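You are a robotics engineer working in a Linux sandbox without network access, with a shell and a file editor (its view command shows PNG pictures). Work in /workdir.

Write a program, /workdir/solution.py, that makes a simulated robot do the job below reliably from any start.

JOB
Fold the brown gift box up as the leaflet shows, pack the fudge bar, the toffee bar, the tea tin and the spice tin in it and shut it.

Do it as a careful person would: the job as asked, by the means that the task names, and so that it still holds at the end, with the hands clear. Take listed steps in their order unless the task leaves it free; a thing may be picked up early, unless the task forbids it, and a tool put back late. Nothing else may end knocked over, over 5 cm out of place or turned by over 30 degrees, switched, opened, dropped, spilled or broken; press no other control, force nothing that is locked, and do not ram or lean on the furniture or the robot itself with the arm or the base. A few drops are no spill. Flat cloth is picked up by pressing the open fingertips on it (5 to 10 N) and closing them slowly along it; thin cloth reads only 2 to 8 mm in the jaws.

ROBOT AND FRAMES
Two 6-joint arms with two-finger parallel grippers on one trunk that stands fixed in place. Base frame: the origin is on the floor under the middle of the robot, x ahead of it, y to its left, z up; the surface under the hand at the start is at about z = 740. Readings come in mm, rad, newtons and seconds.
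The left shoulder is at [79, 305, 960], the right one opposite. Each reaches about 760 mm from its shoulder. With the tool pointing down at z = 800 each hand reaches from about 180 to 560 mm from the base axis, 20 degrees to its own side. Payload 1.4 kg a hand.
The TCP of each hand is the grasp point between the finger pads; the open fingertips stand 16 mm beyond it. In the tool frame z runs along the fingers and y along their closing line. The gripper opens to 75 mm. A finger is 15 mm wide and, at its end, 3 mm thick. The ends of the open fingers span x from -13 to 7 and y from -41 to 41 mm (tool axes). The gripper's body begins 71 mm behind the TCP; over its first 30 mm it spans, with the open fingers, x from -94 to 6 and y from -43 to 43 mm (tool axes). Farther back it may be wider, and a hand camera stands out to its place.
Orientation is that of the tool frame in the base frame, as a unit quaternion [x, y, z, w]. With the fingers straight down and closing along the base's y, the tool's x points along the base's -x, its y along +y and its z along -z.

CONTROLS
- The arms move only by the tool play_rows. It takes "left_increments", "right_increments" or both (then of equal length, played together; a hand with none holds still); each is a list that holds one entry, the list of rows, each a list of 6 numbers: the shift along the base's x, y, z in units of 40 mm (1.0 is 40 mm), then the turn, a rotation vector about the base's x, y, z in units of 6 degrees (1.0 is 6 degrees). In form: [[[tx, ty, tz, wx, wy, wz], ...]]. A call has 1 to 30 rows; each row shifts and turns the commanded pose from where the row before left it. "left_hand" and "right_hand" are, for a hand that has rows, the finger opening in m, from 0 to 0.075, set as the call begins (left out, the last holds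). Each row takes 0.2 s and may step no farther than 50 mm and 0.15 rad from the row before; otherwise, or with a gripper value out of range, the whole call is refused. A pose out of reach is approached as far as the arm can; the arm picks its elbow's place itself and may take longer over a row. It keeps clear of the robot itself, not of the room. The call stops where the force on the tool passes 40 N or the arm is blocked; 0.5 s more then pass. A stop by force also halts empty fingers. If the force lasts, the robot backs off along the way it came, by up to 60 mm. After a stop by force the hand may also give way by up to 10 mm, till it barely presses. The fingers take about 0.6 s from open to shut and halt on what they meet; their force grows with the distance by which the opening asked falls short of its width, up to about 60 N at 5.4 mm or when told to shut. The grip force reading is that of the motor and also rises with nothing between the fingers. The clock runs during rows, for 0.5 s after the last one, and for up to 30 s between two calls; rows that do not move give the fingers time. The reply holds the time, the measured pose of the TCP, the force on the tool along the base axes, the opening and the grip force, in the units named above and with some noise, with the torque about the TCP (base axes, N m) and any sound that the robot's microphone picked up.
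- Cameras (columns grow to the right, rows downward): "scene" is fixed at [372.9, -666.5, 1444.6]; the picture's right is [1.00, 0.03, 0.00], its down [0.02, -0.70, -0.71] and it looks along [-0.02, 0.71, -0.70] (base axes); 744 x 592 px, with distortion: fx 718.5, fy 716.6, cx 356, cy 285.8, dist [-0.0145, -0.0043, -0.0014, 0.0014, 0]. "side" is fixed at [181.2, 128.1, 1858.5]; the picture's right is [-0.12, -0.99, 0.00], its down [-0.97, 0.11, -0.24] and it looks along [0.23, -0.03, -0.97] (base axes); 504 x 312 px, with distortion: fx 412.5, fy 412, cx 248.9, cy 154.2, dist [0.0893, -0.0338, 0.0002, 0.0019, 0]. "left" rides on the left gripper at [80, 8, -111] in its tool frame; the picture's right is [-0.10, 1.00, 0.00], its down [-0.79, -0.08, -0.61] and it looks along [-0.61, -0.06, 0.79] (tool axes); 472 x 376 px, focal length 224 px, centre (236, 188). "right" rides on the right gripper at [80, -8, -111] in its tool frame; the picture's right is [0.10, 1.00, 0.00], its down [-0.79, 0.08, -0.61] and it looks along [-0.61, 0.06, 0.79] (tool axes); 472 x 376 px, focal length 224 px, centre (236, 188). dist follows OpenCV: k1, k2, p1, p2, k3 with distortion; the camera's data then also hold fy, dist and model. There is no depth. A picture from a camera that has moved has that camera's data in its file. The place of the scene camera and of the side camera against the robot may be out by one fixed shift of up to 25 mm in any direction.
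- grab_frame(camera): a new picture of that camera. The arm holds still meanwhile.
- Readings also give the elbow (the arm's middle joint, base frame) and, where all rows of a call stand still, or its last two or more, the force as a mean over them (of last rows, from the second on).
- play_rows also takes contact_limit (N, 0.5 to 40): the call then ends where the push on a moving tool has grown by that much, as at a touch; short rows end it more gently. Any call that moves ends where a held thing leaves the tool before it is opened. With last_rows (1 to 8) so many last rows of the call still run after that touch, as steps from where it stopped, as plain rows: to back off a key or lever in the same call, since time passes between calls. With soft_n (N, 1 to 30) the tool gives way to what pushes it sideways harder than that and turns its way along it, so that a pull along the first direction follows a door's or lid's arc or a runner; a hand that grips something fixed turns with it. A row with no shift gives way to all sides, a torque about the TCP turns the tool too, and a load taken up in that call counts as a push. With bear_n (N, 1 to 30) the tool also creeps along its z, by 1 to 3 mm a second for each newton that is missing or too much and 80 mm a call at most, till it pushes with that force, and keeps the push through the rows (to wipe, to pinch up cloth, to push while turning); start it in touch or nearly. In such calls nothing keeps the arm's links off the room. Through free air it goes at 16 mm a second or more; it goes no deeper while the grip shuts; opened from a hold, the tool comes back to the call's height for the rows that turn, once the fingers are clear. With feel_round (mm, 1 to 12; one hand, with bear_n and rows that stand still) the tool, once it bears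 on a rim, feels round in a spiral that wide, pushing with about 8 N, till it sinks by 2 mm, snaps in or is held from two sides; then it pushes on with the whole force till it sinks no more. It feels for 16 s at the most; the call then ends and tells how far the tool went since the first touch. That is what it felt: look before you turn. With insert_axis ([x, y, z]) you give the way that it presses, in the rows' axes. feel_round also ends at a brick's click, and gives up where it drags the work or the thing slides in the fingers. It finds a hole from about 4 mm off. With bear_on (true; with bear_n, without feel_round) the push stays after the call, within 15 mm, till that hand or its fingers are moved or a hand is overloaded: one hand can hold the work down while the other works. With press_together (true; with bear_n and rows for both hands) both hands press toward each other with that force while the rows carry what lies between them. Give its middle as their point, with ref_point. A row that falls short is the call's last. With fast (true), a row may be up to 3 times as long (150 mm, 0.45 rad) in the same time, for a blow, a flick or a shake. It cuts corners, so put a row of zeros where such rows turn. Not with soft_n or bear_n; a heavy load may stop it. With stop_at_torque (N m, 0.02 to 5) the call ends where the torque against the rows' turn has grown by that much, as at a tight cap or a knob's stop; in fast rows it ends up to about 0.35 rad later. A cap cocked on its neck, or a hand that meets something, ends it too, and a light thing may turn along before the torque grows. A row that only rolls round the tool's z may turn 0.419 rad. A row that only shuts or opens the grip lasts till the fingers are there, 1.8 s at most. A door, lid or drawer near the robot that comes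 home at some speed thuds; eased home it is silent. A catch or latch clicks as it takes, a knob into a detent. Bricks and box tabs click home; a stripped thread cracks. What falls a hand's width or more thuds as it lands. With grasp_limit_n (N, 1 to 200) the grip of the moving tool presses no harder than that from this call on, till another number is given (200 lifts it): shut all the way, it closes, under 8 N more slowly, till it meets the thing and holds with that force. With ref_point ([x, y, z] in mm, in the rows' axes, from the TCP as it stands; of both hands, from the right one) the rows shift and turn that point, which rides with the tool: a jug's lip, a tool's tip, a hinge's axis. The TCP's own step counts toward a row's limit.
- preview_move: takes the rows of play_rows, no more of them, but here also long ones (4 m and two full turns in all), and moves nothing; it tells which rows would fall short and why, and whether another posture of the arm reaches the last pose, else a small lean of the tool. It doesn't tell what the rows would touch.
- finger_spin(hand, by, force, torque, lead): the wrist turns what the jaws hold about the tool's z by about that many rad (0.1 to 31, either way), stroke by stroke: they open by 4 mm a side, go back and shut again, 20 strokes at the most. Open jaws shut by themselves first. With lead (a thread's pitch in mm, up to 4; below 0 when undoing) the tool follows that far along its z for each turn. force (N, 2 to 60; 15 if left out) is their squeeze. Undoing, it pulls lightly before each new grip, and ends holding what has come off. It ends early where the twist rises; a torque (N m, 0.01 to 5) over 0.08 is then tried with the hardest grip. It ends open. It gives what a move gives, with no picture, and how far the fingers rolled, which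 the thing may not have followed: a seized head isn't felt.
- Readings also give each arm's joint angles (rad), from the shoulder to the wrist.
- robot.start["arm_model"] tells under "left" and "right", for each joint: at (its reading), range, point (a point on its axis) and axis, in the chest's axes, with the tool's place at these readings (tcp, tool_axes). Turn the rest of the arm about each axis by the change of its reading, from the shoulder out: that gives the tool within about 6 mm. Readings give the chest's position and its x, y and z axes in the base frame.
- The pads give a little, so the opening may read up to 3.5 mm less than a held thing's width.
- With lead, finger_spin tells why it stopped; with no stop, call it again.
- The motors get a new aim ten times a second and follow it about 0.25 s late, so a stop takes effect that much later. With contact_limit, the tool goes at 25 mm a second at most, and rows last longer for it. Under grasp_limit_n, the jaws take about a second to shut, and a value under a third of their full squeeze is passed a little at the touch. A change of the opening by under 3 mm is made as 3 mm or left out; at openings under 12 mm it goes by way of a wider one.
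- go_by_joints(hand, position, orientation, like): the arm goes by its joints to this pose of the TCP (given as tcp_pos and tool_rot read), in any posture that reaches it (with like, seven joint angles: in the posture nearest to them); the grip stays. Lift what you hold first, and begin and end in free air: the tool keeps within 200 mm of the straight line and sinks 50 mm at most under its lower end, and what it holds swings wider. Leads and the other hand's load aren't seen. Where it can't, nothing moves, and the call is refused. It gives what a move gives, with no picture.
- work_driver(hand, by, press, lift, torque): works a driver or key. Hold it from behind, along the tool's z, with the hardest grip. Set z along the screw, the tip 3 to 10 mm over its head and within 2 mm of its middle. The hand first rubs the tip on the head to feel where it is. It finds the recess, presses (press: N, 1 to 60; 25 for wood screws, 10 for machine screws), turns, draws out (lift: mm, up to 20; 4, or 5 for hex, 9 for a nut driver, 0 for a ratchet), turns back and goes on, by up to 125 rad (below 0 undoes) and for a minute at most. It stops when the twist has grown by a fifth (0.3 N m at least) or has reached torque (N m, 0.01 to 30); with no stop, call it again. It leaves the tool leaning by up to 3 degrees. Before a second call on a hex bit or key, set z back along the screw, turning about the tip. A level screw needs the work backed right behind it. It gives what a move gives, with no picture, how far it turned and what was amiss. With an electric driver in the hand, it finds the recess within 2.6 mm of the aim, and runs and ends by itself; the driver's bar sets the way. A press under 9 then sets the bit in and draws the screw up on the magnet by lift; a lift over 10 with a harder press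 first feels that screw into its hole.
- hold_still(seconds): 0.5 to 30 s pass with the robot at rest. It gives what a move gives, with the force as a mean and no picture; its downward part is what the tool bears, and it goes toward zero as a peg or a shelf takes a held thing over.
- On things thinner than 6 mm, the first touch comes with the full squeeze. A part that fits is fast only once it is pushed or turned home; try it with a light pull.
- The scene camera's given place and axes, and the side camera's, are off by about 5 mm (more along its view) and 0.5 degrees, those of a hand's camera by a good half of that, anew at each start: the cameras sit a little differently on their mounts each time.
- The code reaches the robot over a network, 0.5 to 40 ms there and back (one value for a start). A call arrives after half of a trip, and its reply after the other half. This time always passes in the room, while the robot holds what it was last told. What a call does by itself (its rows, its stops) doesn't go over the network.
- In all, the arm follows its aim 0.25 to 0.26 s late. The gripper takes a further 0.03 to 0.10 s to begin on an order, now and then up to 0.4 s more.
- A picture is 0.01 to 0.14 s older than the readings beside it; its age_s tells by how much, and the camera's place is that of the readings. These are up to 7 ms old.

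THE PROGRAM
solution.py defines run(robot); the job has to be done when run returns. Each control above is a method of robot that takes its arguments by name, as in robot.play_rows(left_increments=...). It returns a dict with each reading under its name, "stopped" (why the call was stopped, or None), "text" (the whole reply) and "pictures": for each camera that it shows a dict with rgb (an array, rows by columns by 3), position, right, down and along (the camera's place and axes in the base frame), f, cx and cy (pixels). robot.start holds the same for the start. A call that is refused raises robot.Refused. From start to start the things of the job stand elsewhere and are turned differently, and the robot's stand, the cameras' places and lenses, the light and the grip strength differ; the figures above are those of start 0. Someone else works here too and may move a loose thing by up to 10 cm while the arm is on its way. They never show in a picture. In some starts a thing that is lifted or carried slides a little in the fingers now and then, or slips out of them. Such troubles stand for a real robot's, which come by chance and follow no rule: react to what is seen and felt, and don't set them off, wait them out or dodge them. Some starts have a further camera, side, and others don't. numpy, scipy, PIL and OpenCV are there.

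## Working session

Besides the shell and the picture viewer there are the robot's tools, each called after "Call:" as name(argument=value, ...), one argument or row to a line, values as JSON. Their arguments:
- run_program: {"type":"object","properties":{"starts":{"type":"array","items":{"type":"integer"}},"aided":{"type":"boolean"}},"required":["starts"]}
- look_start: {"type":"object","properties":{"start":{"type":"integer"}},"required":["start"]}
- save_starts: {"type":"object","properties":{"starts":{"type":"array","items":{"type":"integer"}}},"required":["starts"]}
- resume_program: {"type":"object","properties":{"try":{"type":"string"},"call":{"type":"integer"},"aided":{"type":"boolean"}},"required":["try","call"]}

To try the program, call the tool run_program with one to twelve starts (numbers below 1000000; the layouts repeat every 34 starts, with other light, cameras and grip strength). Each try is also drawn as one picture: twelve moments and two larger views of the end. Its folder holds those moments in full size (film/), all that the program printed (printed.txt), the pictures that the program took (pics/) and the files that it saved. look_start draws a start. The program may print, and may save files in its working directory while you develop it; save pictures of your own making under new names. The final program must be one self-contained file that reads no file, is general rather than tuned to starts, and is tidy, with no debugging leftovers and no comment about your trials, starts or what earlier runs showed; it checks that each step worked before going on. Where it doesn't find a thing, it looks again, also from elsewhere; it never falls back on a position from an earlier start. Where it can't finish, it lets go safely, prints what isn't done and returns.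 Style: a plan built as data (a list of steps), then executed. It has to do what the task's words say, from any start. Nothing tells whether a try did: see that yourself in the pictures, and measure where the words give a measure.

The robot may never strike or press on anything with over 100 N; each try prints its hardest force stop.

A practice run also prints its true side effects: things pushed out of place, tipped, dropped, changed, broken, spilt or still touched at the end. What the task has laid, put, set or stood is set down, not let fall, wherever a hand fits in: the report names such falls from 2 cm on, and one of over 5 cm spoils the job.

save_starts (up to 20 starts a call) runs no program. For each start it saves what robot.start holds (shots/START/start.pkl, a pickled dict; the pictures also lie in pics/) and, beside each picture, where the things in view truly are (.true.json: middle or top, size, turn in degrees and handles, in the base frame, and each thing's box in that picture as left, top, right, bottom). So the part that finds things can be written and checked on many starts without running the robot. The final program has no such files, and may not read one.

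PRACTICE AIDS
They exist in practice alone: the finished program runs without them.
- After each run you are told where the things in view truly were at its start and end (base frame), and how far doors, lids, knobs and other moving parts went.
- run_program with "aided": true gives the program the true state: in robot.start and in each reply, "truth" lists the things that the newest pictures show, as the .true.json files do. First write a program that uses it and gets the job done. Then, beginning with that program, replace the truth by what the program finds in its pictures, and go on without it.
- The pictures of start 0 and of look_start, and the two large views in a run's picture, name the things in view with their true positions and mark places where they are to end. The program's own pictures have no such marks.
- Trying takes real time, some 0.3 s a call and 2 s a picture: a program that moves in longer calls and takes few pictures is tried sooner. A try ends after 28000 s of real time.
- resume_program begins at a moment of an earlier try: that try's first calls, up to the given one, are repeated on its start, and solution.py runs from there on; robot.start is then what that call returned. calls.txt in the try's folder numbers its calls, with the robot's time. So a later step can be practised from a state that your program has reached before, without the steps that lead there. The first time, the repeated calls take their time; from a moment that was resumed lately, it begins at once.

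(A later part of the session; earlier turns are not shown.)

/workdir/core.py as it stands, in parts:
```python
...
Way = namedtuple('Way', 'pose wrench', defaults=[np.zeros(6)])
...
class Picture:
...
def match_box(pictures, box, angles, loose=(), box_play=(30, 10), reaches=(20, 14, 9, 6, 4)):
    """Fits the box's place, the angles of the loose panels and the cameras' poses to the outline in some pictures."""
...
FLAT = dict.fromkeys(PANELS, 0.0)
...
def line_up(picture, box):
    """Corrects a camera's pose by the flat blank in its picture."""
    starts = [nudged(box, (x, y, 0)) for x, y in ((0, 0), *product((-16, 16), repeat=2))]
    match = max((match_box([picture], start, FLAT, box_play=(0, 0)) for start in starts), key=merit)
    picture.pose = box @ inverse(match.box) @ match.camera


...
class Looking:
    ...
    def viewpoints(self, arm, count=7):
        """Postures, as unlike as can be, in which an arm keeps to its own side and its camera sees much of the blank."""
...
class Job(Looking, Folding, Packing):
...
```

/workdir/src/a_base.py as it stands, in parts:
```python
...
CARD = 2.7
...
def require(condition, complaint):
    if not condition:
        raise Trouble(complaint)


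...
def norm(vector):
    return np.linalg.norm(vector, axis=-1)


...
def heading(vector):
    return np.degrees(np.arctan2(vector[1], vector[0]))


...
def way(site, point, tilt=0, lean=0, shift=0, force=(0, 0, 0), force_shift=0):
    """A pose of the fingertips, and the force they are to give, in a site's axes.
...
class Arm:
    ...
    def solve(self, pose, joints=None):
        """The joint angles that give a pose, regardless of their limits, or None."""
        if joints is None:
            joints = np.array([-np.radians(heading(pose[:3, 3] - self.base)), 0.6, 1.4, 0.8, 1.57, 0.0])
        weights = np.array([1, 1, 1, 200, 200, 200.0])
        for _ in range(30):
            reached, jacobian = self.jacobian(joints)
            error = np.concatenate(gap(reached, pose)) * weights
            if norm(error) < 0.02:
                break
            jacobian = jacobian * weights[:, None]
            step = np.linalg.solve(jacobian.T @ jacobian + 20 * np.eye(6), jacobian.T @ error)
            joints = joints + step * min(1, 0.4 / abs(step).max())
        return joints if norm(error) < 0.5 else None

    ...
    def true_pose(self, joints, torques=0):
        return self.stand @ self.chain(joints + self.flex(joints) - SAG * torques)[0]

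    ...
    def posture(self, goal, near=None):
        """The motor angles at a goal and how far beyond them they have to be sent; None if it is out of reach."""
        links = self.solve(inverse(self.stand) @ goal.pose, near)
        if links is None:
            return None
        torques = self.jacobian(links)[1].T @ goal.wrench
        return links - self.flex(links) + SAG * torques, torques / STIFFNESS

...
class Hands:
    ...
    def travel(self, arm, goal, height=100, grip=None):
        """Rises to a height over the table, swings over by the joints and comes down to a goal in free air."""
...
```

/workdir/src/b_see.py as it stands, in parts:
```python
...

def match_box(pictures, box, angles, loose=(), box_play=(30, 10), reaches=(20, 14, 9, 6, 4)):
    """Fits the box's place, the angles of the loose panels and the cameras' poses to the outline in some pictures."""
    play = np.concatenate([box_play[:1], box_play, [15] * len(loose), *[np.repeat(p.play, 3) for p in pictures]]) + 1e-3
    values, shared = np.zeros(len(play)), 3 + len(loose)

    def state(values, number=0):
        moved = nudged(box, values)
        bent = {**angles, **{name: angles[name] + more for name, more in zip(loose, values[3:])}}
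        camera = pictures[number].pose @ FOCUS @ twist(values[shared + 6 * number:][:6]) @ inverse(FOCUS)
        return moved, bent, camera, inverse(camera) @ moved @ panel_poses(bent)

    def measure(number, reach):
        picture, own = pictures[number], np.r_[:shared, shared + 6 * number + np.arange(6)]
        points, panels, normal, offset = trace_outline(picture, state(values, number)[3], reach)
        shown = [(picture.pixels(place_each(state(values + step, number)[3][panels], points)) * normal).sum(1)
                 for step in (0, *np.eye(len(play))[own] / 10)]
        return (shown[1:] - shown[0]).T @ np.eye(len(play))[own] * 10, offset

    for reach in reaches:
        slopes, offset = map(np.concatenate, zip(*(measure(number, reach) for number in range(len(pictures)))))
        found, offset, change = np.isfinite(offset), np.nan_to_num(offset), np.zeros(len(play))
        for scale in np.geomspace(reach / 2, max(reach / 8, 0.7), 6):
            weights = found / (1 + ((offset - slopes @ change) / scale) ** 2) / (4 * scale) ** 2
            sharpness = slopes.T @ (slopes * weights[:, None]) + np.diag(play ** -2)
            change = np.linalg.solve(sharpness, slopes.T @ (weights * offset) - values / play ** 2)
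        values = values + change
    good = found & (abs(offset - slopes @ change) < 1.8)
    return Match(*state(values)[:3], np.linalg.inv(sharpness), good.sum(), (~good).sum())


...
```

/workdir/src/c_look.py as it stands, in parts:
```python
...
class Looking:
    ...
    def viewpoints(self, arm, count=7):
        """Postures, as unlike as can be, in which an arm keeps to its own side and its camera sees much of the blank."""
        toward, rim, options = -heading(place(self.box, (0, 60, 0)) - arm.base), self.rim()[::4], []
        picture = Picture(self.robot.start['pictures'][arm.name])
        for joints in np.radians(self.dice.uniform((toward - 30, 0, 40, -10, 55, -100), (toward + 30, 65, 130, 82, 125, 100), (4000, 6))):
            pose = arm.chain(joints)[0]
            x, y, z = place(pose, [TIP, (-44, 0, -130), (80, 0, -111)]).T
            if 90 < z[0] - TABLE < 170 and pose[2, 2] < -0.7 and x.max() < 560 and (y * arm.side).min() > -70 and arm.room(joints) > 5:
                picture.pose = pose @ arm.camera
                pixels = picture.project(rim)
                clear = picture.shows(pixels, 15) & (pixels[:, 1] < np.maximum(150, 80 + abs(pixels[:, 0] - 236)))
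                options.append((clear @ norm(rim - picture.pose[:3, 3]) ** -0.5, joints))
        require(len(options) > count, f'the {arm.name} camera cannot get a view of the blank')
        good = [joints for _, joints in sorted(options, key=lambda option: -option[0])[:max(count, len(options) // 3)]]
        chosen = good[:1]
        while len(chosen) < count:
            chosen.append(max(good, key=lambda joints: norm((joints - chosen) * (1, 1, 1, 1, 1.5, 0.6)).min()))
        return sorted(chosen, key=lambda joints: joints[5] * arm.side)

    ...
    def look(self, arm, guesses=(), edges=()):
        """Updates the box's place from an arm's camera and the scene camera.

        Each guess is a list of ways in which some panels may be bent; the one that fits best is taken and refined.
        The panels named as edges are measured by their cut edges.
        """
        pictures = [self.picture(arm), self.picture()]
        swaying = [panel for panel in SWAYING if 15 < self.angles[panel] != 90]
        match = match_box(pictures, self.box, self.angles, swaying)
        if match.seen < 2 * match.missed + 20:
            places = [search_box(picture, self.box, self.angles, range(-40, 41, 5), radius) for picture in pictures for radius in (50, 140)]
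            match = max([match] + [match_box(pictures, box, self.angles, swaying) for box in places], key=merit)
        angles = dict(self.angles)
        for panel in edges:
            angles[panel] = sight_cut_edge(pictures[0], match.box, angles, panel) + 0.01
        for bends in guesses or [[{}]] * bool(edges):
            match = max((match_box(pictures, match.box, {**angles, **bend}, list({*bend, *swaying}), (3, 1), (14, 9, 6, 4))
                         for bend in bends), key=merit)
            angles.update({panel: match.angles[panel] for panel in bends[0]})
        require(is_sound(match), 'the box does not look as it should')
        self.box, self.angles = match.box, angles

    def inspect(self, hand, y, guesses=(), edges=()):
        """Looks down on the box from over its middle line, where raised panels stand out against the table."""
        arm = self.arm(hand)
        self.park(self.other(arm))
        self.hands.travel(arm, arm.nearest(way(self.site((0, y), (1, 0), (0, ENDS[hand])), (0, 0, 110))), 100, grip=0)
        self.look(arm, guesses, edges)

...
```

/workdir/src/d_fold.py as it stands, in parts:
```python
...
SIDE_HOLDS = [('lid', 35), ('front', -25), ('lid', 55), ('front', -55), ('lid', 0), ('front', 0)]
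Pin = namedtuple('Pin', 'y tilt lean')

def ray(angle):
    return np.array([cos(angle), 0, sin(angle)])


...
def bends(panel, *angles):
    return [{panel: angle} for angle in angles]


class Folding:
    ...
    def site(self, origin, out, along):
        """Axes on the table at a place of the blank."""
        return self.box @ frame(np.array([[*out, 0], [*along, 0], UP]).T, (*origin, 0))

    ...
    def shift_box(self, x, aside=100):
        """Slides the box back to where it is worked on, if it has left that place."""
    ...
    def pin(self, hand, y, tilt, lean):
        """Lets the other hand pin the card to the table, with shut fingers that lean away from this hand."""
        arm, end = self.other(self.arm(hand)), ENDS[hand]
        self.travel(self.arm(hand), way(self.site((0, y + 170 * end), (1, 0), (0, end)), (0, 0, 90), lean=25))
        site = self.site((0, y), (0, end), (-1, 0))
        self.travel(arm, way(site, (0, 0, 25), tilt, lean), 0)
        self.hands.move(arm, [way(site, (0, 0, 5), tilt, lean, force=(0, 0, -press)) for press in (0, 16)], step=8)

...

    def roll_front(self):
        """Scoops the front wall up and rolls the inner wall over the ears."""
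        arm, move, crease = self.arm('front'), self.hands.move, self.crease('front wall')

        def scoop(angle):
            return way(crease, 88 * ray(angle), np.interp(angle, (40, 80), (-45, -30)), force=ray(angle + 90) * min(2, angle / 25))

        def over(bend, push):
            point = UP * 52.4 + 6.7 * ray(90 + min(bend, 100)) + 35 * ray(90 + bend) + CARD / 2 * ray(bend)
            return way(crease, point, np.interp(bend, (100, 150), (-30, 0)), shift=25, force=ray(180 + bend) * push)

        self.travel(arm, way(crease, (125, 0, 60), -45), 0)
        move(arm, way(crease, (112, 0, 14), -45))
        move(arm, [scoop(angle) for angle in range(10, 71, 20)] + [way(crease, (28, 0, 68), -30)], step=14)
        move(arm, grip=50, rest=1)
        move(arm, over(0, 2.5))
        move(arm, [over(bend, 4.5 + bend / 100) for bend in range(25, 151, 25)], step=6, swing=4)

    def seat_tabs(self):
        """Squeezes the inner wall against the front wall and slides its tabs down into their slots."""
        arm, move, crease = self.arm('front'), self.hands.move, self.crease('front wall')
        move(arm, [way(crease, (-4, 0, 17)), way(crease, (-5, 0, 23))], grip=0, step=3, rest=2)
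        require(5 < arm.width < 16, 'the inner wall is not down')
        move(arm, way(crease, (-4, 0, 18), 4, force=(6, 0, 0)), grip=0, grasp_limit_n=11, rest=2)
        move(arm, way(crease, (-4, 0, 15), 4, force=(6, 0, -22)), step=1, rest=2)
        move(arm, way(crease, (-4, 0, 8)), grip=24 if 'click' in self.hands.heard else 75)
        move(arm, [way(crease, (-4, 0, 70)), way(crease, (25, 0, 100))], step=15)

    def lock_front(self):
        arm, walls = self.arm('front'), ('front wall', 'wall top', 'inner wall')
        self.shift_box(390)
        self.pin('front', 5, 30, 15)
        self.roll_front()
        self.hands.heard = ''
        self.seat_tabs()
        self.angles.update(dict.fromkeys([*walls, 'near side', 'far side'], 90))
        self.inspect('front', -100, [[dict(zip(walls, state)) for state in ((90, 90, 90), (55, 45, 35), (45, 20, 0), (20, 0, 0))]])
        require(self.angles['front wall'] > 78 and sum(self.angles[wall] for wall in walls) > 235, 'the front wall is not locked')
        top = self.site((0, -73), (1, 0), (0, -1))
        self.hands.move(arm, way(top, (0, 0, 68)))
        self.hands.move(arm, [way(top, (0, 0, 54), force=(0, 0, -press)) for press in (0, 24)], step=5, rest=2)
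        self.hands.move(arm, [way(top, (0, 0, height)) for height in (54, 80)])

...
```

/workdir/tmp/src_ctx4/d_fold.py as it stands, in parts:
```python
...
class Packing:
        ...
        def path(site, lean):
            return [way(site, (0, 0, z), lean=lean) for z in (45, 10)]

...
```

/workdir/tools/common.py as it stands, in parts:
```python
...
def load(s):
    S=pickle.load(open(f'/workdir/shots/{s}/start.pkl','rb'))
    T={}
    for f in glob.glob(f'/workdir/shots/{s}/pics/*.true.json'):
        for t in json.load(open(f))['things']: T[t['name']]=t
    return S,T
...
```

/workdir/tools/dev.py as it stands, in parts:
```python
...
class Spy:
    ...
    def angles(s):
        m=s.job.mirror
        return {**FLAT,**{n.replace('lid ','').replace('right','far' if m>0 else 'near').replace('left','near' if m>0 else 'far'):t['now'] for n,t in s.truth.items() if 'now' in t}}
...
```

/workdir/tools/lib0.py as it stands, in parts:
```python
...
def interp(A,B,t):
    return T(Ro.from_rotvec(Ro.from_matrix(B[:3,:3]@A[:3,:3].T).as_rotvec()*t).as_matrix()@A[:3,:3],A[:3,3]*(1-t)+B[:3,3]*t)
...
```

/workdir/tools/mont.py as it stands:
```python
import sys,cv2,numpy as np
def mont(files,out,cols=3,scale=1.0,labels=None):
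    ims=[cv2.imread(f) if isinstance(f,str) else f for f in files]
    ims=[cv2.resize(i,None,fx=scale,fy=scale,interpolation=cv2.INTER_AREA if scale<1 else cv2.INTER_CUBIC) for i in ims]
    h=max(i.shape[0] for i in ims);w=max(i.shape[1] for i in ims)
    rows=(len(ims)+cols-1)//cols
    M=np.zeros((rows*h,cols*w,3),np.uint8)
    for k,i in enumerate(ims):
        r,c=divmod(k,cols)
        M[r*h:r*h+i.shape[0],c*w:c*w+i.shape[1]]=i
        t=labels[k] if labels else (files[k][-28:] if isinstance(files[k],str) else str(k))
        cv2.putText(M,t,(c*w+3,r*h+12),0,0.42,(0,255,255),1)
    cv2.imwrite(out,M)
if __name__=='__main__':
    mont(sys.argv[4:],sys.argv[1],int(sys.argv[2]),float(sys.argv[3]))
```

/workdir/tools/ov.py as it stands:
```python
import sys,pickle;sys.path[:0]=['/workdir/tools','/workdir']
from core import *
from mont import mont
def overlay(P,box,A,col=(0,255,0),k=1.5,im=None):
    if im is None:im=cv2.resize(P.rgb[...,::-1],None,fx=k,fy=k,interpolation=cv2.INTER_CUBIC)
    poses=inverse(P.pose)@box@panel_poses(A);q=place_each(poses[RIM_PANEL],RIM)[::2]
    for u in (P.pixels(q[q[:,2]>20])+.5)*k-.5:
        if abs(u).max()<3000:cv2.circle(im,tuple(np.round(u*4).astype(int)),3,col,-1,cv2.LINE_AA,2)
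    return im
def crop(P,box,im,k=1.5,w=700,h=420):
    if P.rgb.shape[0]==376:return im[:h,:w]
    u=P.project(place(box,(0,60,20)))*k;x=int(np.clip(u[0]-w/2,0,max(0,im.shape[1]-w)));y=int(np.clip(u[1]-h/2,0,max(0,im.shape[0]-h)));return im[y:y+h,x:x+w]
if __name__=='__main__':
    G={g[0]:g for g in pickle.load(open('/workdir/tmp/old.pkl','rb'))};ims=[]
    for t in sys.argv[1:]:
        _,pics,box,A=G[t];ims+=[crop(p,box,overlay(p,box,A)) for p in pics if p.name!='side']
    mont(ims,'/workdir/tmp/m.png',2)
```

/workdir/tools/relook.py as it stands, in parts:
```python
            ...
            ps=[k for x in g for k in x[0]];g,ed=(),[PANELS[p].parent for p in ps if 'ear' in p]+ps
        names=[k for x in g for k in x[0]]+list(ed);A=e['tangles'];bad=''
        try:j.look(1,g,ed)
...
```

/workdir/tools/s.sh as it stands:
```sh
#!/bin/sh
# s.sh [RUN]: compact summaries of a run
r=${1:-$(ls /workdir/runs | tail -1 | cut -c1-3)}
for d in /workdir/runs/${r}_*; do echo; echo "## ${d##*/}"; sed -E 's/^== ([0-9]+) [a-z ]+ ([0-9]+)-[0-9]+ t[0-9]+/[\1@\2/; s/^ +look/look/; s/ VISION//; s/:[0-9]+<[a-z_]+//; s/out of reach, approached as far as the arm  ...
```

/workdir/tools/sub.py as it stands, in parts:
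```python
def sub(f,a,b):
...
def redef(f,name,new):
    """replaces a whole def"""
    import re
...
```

```bash
cd /workdir; export OMP_NUM_THREADS=1; python - <<'E'
import sys,pickle;sys.path[:0]=['/workdir/tools','/workdir']
from ov import *
from common import load,boxpose
class R:start=load(32)[0]
j=Job(R);L=pickle.load(open(f'runs/049_start32/log.pkl','rb'))['log'];j.box=L[1]['box']
for a in j.hands.arms:
    for q in j.viewpoints(a):
        p=a.posture(Way(a.true_pose(q)))
        if p is None or norm(p[0]-q)>.05:print(a.name,np.degrees(q).round(),p and np.degrees(p[0]).round())
L=pickle.load(open(f'runs/049_start13/log.pkl','rb'))['log'];ims=[]
for e in [e for e in L if e['arm']][:14]:
    p=Picture(e['data']);p.pose=e['pose'];p.play=(15,3);line_up(p,e['box']);m=match_box([p],e['box'],FLAT,box_play=(0,0));print(e['arm'][0],m.seen,m.missed,end='; ')
    if e['arm']=='right':ims.append(overlay(p,e['box'],FLAT,k=.7))
mont(ims[:6],'tmp/m.png',3)
E
```

```text
right [-66.  31.  91.  78.  77.  95.] [ -66.   31.   91.   78.   77. -265.]
l 101 3; l 255 14; l 183 4; l 170 6; l 157 9; l 159 5; l 115 10; r 0 0; r 0 0; r 0 0; r 260 23; r 0 0; r 0 0; r 0 0; 
```

View /workdir/tmp/m.png

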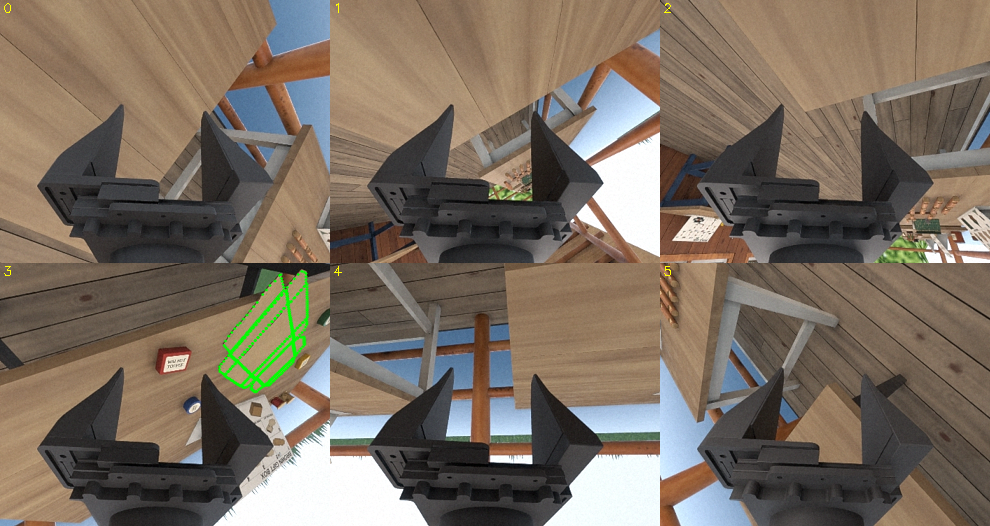

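```bash
cd /workdir && export OMP_NUM_THREADS=1; cat > tmp/p.py <<'E'
import sys;sys.path.insert(0,'/workdir/tools')
from sub import *
A='src/a_base.py';B='src/b_see.py';C='src/c_look.py';D='src/d_fold.py';F='src/f_job.py'
sub(A,"np.array([-np.radians(heading(","np.array([-self.side * np.radians(heading(")
sub(A,"return joints if norm(error) < 0.5 else None","return (joints + np.pi) % (2 * np.pi) - np.pi if norm(error) < 0.5 else None")
sub(C,"options = -heading(","options = -arm.side * heading(")
redef(D,'roll_front','''
    def roll_front(self):
        """Scoops the front wall up and rolls the inner wall over the ears, with the other finger behind the front wall."""
        arm, move, crease = self.arm('front'), self.hands.move, self.crease('front wall')
        wall, bend = self.angles['front wall'], np.clip(self.angles['wall top'] + self.angles['inner wall'], 0, 125)

        def scoop(angle):
            return way(crease, 88 * ray(angle), np.interp(angle, (40, 80), (-45, -30)), force=ray(angle + 90) * min(2, angle / 25))

        def over(wall, bend, push, clear=CARD / 2):
            point = 52.4 * ray(wall) + 6.7 * ray(wall + min(bend, 100)) + 35 * ray(wall + bend) + clear * ray(wall + bend - 90)
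            return way(crease, point, np.interp(bend, (100, 150), (-30, 0)), shift=25, force=ray(wall + bend + 90) * push)

        if wall + bend < 62:
            self.travel(arm, way(crease, (125, 0, 60), -45), 0)
            move(arm, way(crease, (112, 0, 14), -45))
            move(arm, [scoop(angle) for angle in range(10, 71, 20)] + [way(crease, (28, 0, 68), -30)], step=14)
            move(arm, grip=50, rest=1)
        else:
            self.travel(arm, over(wall, bend, 0, 20), 50)
            move(arm, [over(angle, bend, 1.5) for angle in np.linspace(wall, 85, 4)], step=8)
        move(arm, over(90, bend, 2.5))
        move(arm, [over(90, by, 4.5 + by / 100) for by in np.linspace(bend, 150, 7)[1:]], step=6, swing=4)
''')
redef(D,'seat_tabs','''
    def seat_tabs(self):
        """Squeezes the inner wall against the front wall, low down, and slides its tabs down into their slots."""
        arm, move, crease = self.arm('front'), self.hands.move, self.crease('front wall')
        self.hands.heard = ''
        for tilt in -4, -8, 0:
            move(arm, [way(crease, (-9, 0, 18)), way(crease, (-9, 0, 10))], grip=28, step=6)
            move(arm, way(crease, (-5, 0, 17), tilt), grip=0, step=3, rest=2)
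            if 5 < arm.width < 13:
                move(arm, way(crease, (-4, 0, 15), 4, force=(6, 0, 0)), grip=0, grasp_limit_n=11, rest=2)
                move(arm, way(crease, (-4, 0, 10), 4, force=(6, 0, -22)), step=1.5, rest=2)
            if 'click' in self.hands.heard:
                break
        move(arm, way(crease, (-6, 0, 8)), grip=24 if 'click' in self.hands.heard else 75)
        move(arm, [way(crease, (-6, 0, 70)), way(crease, (25, 0, 100))], step=15)
''')
redef(D,'lock_front','''
    def is_locked(self):
        self.inspect('front', -110, [[dict(zip(FRONT, state)) for state in FRONT_STATES]])
        return self.angles['front wall'] > 78 and sum(self.angles[panel] for panel in FRONT) > 235

    def lock_front(self):
        if not self.is_locked():
            self.shift_box(390)
            self.pin('front', 5, 30, 15)
            self.roll_front()
            self.seat_tabs()
            self.angles.update(dict.fromkeys(FRONT, 90))
            require(self.is_locked(), 'the front wall is not locked')
        self.angles.update(dict.fromkeys([*FRONT, 'near side', 'far side', 'near front ear', 'far front ear'], 90))
        arm, top = self.arm('front'), self.site((0, -73), (1, 0), (0, -1))
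        self.hands.move(arm, way(top, (0, 0, 68)))
        self.hands.move(arm, [way(top, (0, 0, 54), force=(0, 0, -press)) for press in (0, 24)], step=5, rest=2)
        self.hands.move(arm, [way(top, (0, 0, height)) for height in (54, 80)])
''')
sub(D,"Pin = namedtuple(","FRONT = ('front wall', 'wall top', 'inner wall')\nFRONT_STATES = [(90, 90, 90), (52, 50, 42), (20, 40, 30), (45, 15, 5), (22, 0, 0)]\nPin = namedtuple(")
sub(C,"""        for bends in guesses or [[{}]] * bool(edges):
            match = max((match_box(pictures, match.box, {**angles, **bend}, list({*bend, *swaying}), (3, 1), (14, 9, 6, 4))
                         for bend in bends), key=merit)
            angles.update({panel: match.angles[panel] for panel in bends[0]})
""","""        for bends in guesses:
            best = max((match_box(pictures, match.box, {**angles, **bend}, sorted({*bend, *swaying}), (3, 1), (14, 9, 6, 4), 4)
                        for bend in bends), key=merit)
            angles.update({panel: best.angles[panel] for panel in bends[0]})
        if guesses or edges:
            match = max((match_box(pictures, box, angles, swaying) for box in (self.box, match.box)), key=merit)
""")
sub(B,"reaches=(20, 14, 9, 6, 4)):","reaches=(20, 14, 9, 6, 4), slack=1):")
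sub(B,"*[np.repeat(p.play, 3) for p in pictures]","*[np.repeat(p.play, 3) * slack for p in pictures]")
sub('tools/relook.py',"        names=[k","        if os.environ.get('FRONT'):g,ed=[[dict(zip(FRONT,s)) for s in FRONT_STATES]],[]\n        names=[k")
E
python tmp/p.py; sh tools/build.sh; python tools/relook.py 049_start23 & python tools/relook.py 049_start6; wait;  FRONT=1 N=295 python tools/relook.py 049_start23 & FRONT=1 N=310 python tools/relook.py 049_start6; wait
```

```text
049_start6 | 31 | [2.3 3.2] | [1.4 5.4] | 111 -2,0,0 ns 6/12  | 126 -2,0,0 ns 12/18  | 141 -3,1,0 ns 14/24  | 194 -2,1,-1 fs 64/72  | 355 3,3,0  
049_start23 | 33 | [2.  3.2] | [1.9 5.3] | 137 0,-2,0 fs 9/15  | 152 1,-2,0 fs 12/18  | 181 4,-3,0 fs 78/72  | 185 3,2,0 fs 75/72 ns 59/54 
049_start6 | 4 | [2.5 3.2] | [3.4 8.9] | 355 2,3,0 FW 28/27 wt 42/52 iw 32/23  | 376 1,2,0 FW 16/16 wt 35/41 iw 31/25 
049_start23 | 4 | [2.2 3.2] | [2.5 4.7] | 361 2,3,0 FW 14/16 wt 35/39 iw 41/30 
```

```bash
cd /workdir; ls; wc -l src/*; cat solution.py; cat tools/dev.py
```

```text
__pycache__
core.py
pics
runs
shots
solution.py
src
start0
tmp
tools
  336 src/a_base.py
  248 src/b_see.py
  188 src/c_look.py
  402 src/d_fold.py
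  130 src/e_pack.py
   82 src/f_job.py
 1386 total
import sys; sys.path.insert(0,'/workdir/tools')
import dev
def run(robot):dev.go(robot,crutch=True)
"""development harness round core.py: trace.txt (all calls), sum.txt (steps, looks), log.pkl (looks), ck_N.pkl (before step N)"""
import sys,os,pickle,traceback;sys.path[:0]=['/workdir/tools','/workdir']
import numpy as np,core
from core import *
DRY=sys.argv[0].endswith('dry.py')
ab=lambda n:{'floor':'-','front wall':'FW','back wall':'BW','wall top':'wt','inner wall':'iw','lid':'lid','flap':'flap'}.get(n) or ''.join(w[0] for w in n.split())
fi=lambda v:','.join('%d'%round(x) for x in v)
def caller():
    f=sys._getframe();o=[]
    while f:
        if f.f_code.co_filename.endswith(('core.py','solution.py')) and f.f_code.co_name not in('move','run','execute','travel'):o.append(f.f_code.co_name[:8]+(':%d'%f.f_lineno if not o else ''))
        f=f.f_back
    return '<'.join(o[:1+(o[0][:4] in('appr','park','insp'))]) if o else ''
class Spy:
    def __init__(s,robot):
        s.r=robot;s.start=dict(robot.start);s.Refused=robot.Refused;s.truth={};s.log=[];s.errs=[];s.n=0;s.note(robot.start);s.last=robot.start;s.job=None;s.prev={}
        s.tr=open('trace.txt','w',buffering=1);s.su=open('sum.txt','w',buffering=1)
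        s0=pickle.load(open('/workdir/shots/0/start.pkl','rb'));s.start.setdefault('arm_model',s0['arm_model']);s.start['pictures']=s.start.get('pictures') or s0['pictures']
    def say(s,*a):print(*a,file=s.tr);print(*a,file=s.su)
    def note(s,r):
        for t in r.get('truth',[]): s.truth[t['name'].replace('brown gift box ','')]=t
    def angles(s):
        m=s.job.mirror
        return {**FLAT,**{n.replace('lid ','').replace('right','far' if m>0 else 'near').replace('left','near' if m>0 else 'far'):t['now'] for n,t in s.truth.items() if 'now' in t}}
    def box(s):
        b=s.truth['brown gift box'];return s.job.G@on_table(*b['centre'][:2],b['yaw'])@np.diag([s.job.mirror,1,1,1])
    def state(s):
        if 'brown gift box' not in s.truth:return ''
        b=s.truth['brown gift box'];B=s.box();D={'B':(*map(int,B[:2,3]),int(heading(B[:,0])),b['tilt'])}
        D.update({ab(n):round(a) for n,a in s.angles().items()})
        D.update({n[:3]:(*map(int,place(s.job.G,s.truth[n]['centre'])),s.truth[n]['tilt']) for n in SWEETS if n in s.truth})
        ch={k:v for k,v in D.items() if np.abs(np.subtract(v,s.prev.get(k,0))).max()>2.5};s.prev.update(ch)
        return ' '.join(f'{k}:{v}'.replace(' ','') for k,v in ch.items())
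    def play_rows(s,**k):
        r=s.r.play_rows(**k);s.n+=1;s.note(r);s.last=r;h='left' if 'left_increments' in k else 'right'
        a=[x for x in s.job.hands.arms if x.name==h][0];a.take(r);e=place(a.pose,TIP)-place(a.goal.pose,TIP)
        s.errs.append((h,a.aim,a.joints,a.sense,a.bias,a.goal.wrench,caller()))
        extra=[l[:150] for l in r['text'].split('\n') if not l.startswith(('left_','right_','chest','time_s','stops so')) and 'joints allow' not in l]
        line=f"{s.n} {caller()} {h[0]} e{fi(e)} F{fi(r[h+'_contact_force'])} w{r[h+'_width']:.0f}",s.state(),*extra
        s.say(*line) if extra else print(*line,file=s.tr)
        return r
    def grab_frame(s,camera):
        r=s.r.grab_frame(camera=camera);s.n+=1;s.note(r);s.data=r['pictures'][camera];return r
    def go_by_joints(s,**k):s.n+=1;s.last=s.r.go_by_joints(**k);return s.last
    def hold_still(s,**k):s.n+=1;s.last=s.r.hold_still(**k);s.note(s.last);return s.last
class Dev(Job):
    crutch=False
    def __init__(s,robot):
        spy=Spy(robot);spy.job=s;s.G=np.eye(4);super().__init__(spy)
    def picture(s,arm=None):
        p=super().picture(arm);R=s.robot
        R.log.append(dict(n=R.n,who=caller(),data=R.data,pose=p.pose,play=p.play,arm=arm and arm.name,joints=arm and arm.joints,read=arm and arm.read,box=s.box,angles=dict(s.angles),truth=dict(R.truth),G=s.G));return p
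    def look(s,arm,guesses=(),edges=()):
        R=s.robot
        if DRY:
            s.angles.update({k:-35 for k in edges if s.angles[k]==0})
            for g in guesses:
                s.angles.update(min(g,key=lambda b:sum(abs(s.angles[k]-v-(35 if 'ear' in k and s.angles[k]==0 else 0)+(15 if g[0][k]==4 else 0)) for k,v in b.items())))
            return
        old=s.box
        try:super().look(arm,guesses,edges)
        finally:
            names=list(dict.fromkeys(k for g in guesses for k in g[0]))+list(edges);e=R.log[-1];e.update(guesses=guesses,edges=edges)
            if 'brown gift box' in R.truth:
                A=R.angles();d,w=gap(R.box(),s.box);e.update(tbox=R.box(),tangles=A);bad=norm(d)>4 or abs(w[2])>.04 or any(abs(s.angles[k]-A[k])>6 for k in names)
                line=f'   look {R.n} {caller()} err {fi([*d[:2],np.degrees(w[2])])}',*[f'{ab(k)} {s.angles[k]:.0f}/{A[k]:.0f}' for k in names]
                R.say(*line,'VISION') if bad else print(*line,file=R.tr)
                if s.crutch and bad:
                    s.angles.update({k:A[k] for k in names})
                    if norm(d)>6 or abs(w[2])>.05:s.box=R.box()
            else:print(f'   look {R.n} {caller()} moved {fi(gap(old,s.box)[0][:2])}',*[f'{ab(k)} {s.angles[k]:.0f}' for k in names],file=R.tr)
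    def choose_grip(s,name,site):
        g=super().choose_grip(name,site);print('   grip',name,fi(site[:2,3]),g.arm.name,*g[1:],file=s.robot.tr);return g
    def spot_sweets(s,picture,names,*a):
        if DRY:return []
        left=super().spot_sweets(picture,names,*a);R=s.robot;R.log[-1]['sweets']=list(names)
        print('   spot',R.n,*[n[:3]+(' -' if n in left else ' '+fi((s.sweets[n][:3,3]-(place(s.G,R.truth[n]['centre']) if n in R.truth else 0))[:2])) for n in names],file=R.tr);return left
def go(robot,resume=None,until=99,crutch=False):
    j=Dev(robot);R=j.robot;first=0;core.print=lambda *a:R.say('!!',R.n,*a)
    if resume:
        first=resume[1];d,j.hands.arms,R.n,R.truth=pickle.load(open('/workdir/runs/%s/ck_%d.pkl'%resume,'rb'));j.__dict__.update(d)
        if DRY:
            for a in j.hands.arms:robot.set(a.name,a.command,a.aim)
    j.crutch=crutch
    try:
        for i,step in list(enumerate(PLAN))[first:until]:
            if DRY and i==0:
                j.mirror=np.sign(cos(R.truth['brown gift box']['yaw']));j.box=R.box();j.scene=np.eye(4);j.sweets={n:on_table(*R.truth[n]['centre'][:2],R.truth[n]['yaw']+90) for n in SWEETS};continue
            if not DRY and i>first:
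                j.hands.take(R.hold_still(seconds=.5))
                pickle.dump(({k:v for k,v in j.__dict__.items() if k not in('robot','hands')},j.hands.arms,R.n,R.truth),open(f'ck_{i}.pkl','wb'))
            n=R.n;A0=R.angles();ok=j.execute(step)
            if i==0 and ok and R.truth:j.G=j.box@inverse(R.box());R.say('gauge',fi([*(j.box[:2,3]-R.truth['brown gift box']['centre'][:2]),heading(j.G[:,0])]),'mirror',j.mirror,*[fi(np.degrees(a.offsets)) for a in j.hands.arms])
            A=R.angles();R.say(f"== {i} {step.title.replace('the ','')} {n}-{R.n} t{R.last['time_s']:.0f}",*[f'{ab(k)}:{A[k]:.0f}' for k in A if abs(A[k]-A0[k])>3])
            if not ok:break
        else:
            if until>=len(PLAN):j.let_go();R.say('DONE',*[f'{ab(k)}:{a:.0f}' for k,a in R.angles().items() if abs(a-90)>3 and k!='floor'])
    except Exception:R.say(traceback.format_exc()[-700:])
    finally:
        if not DRY:pickle.dump(dict(log=R.log,errs=R.errs),open('log.pkl','wb'))
```

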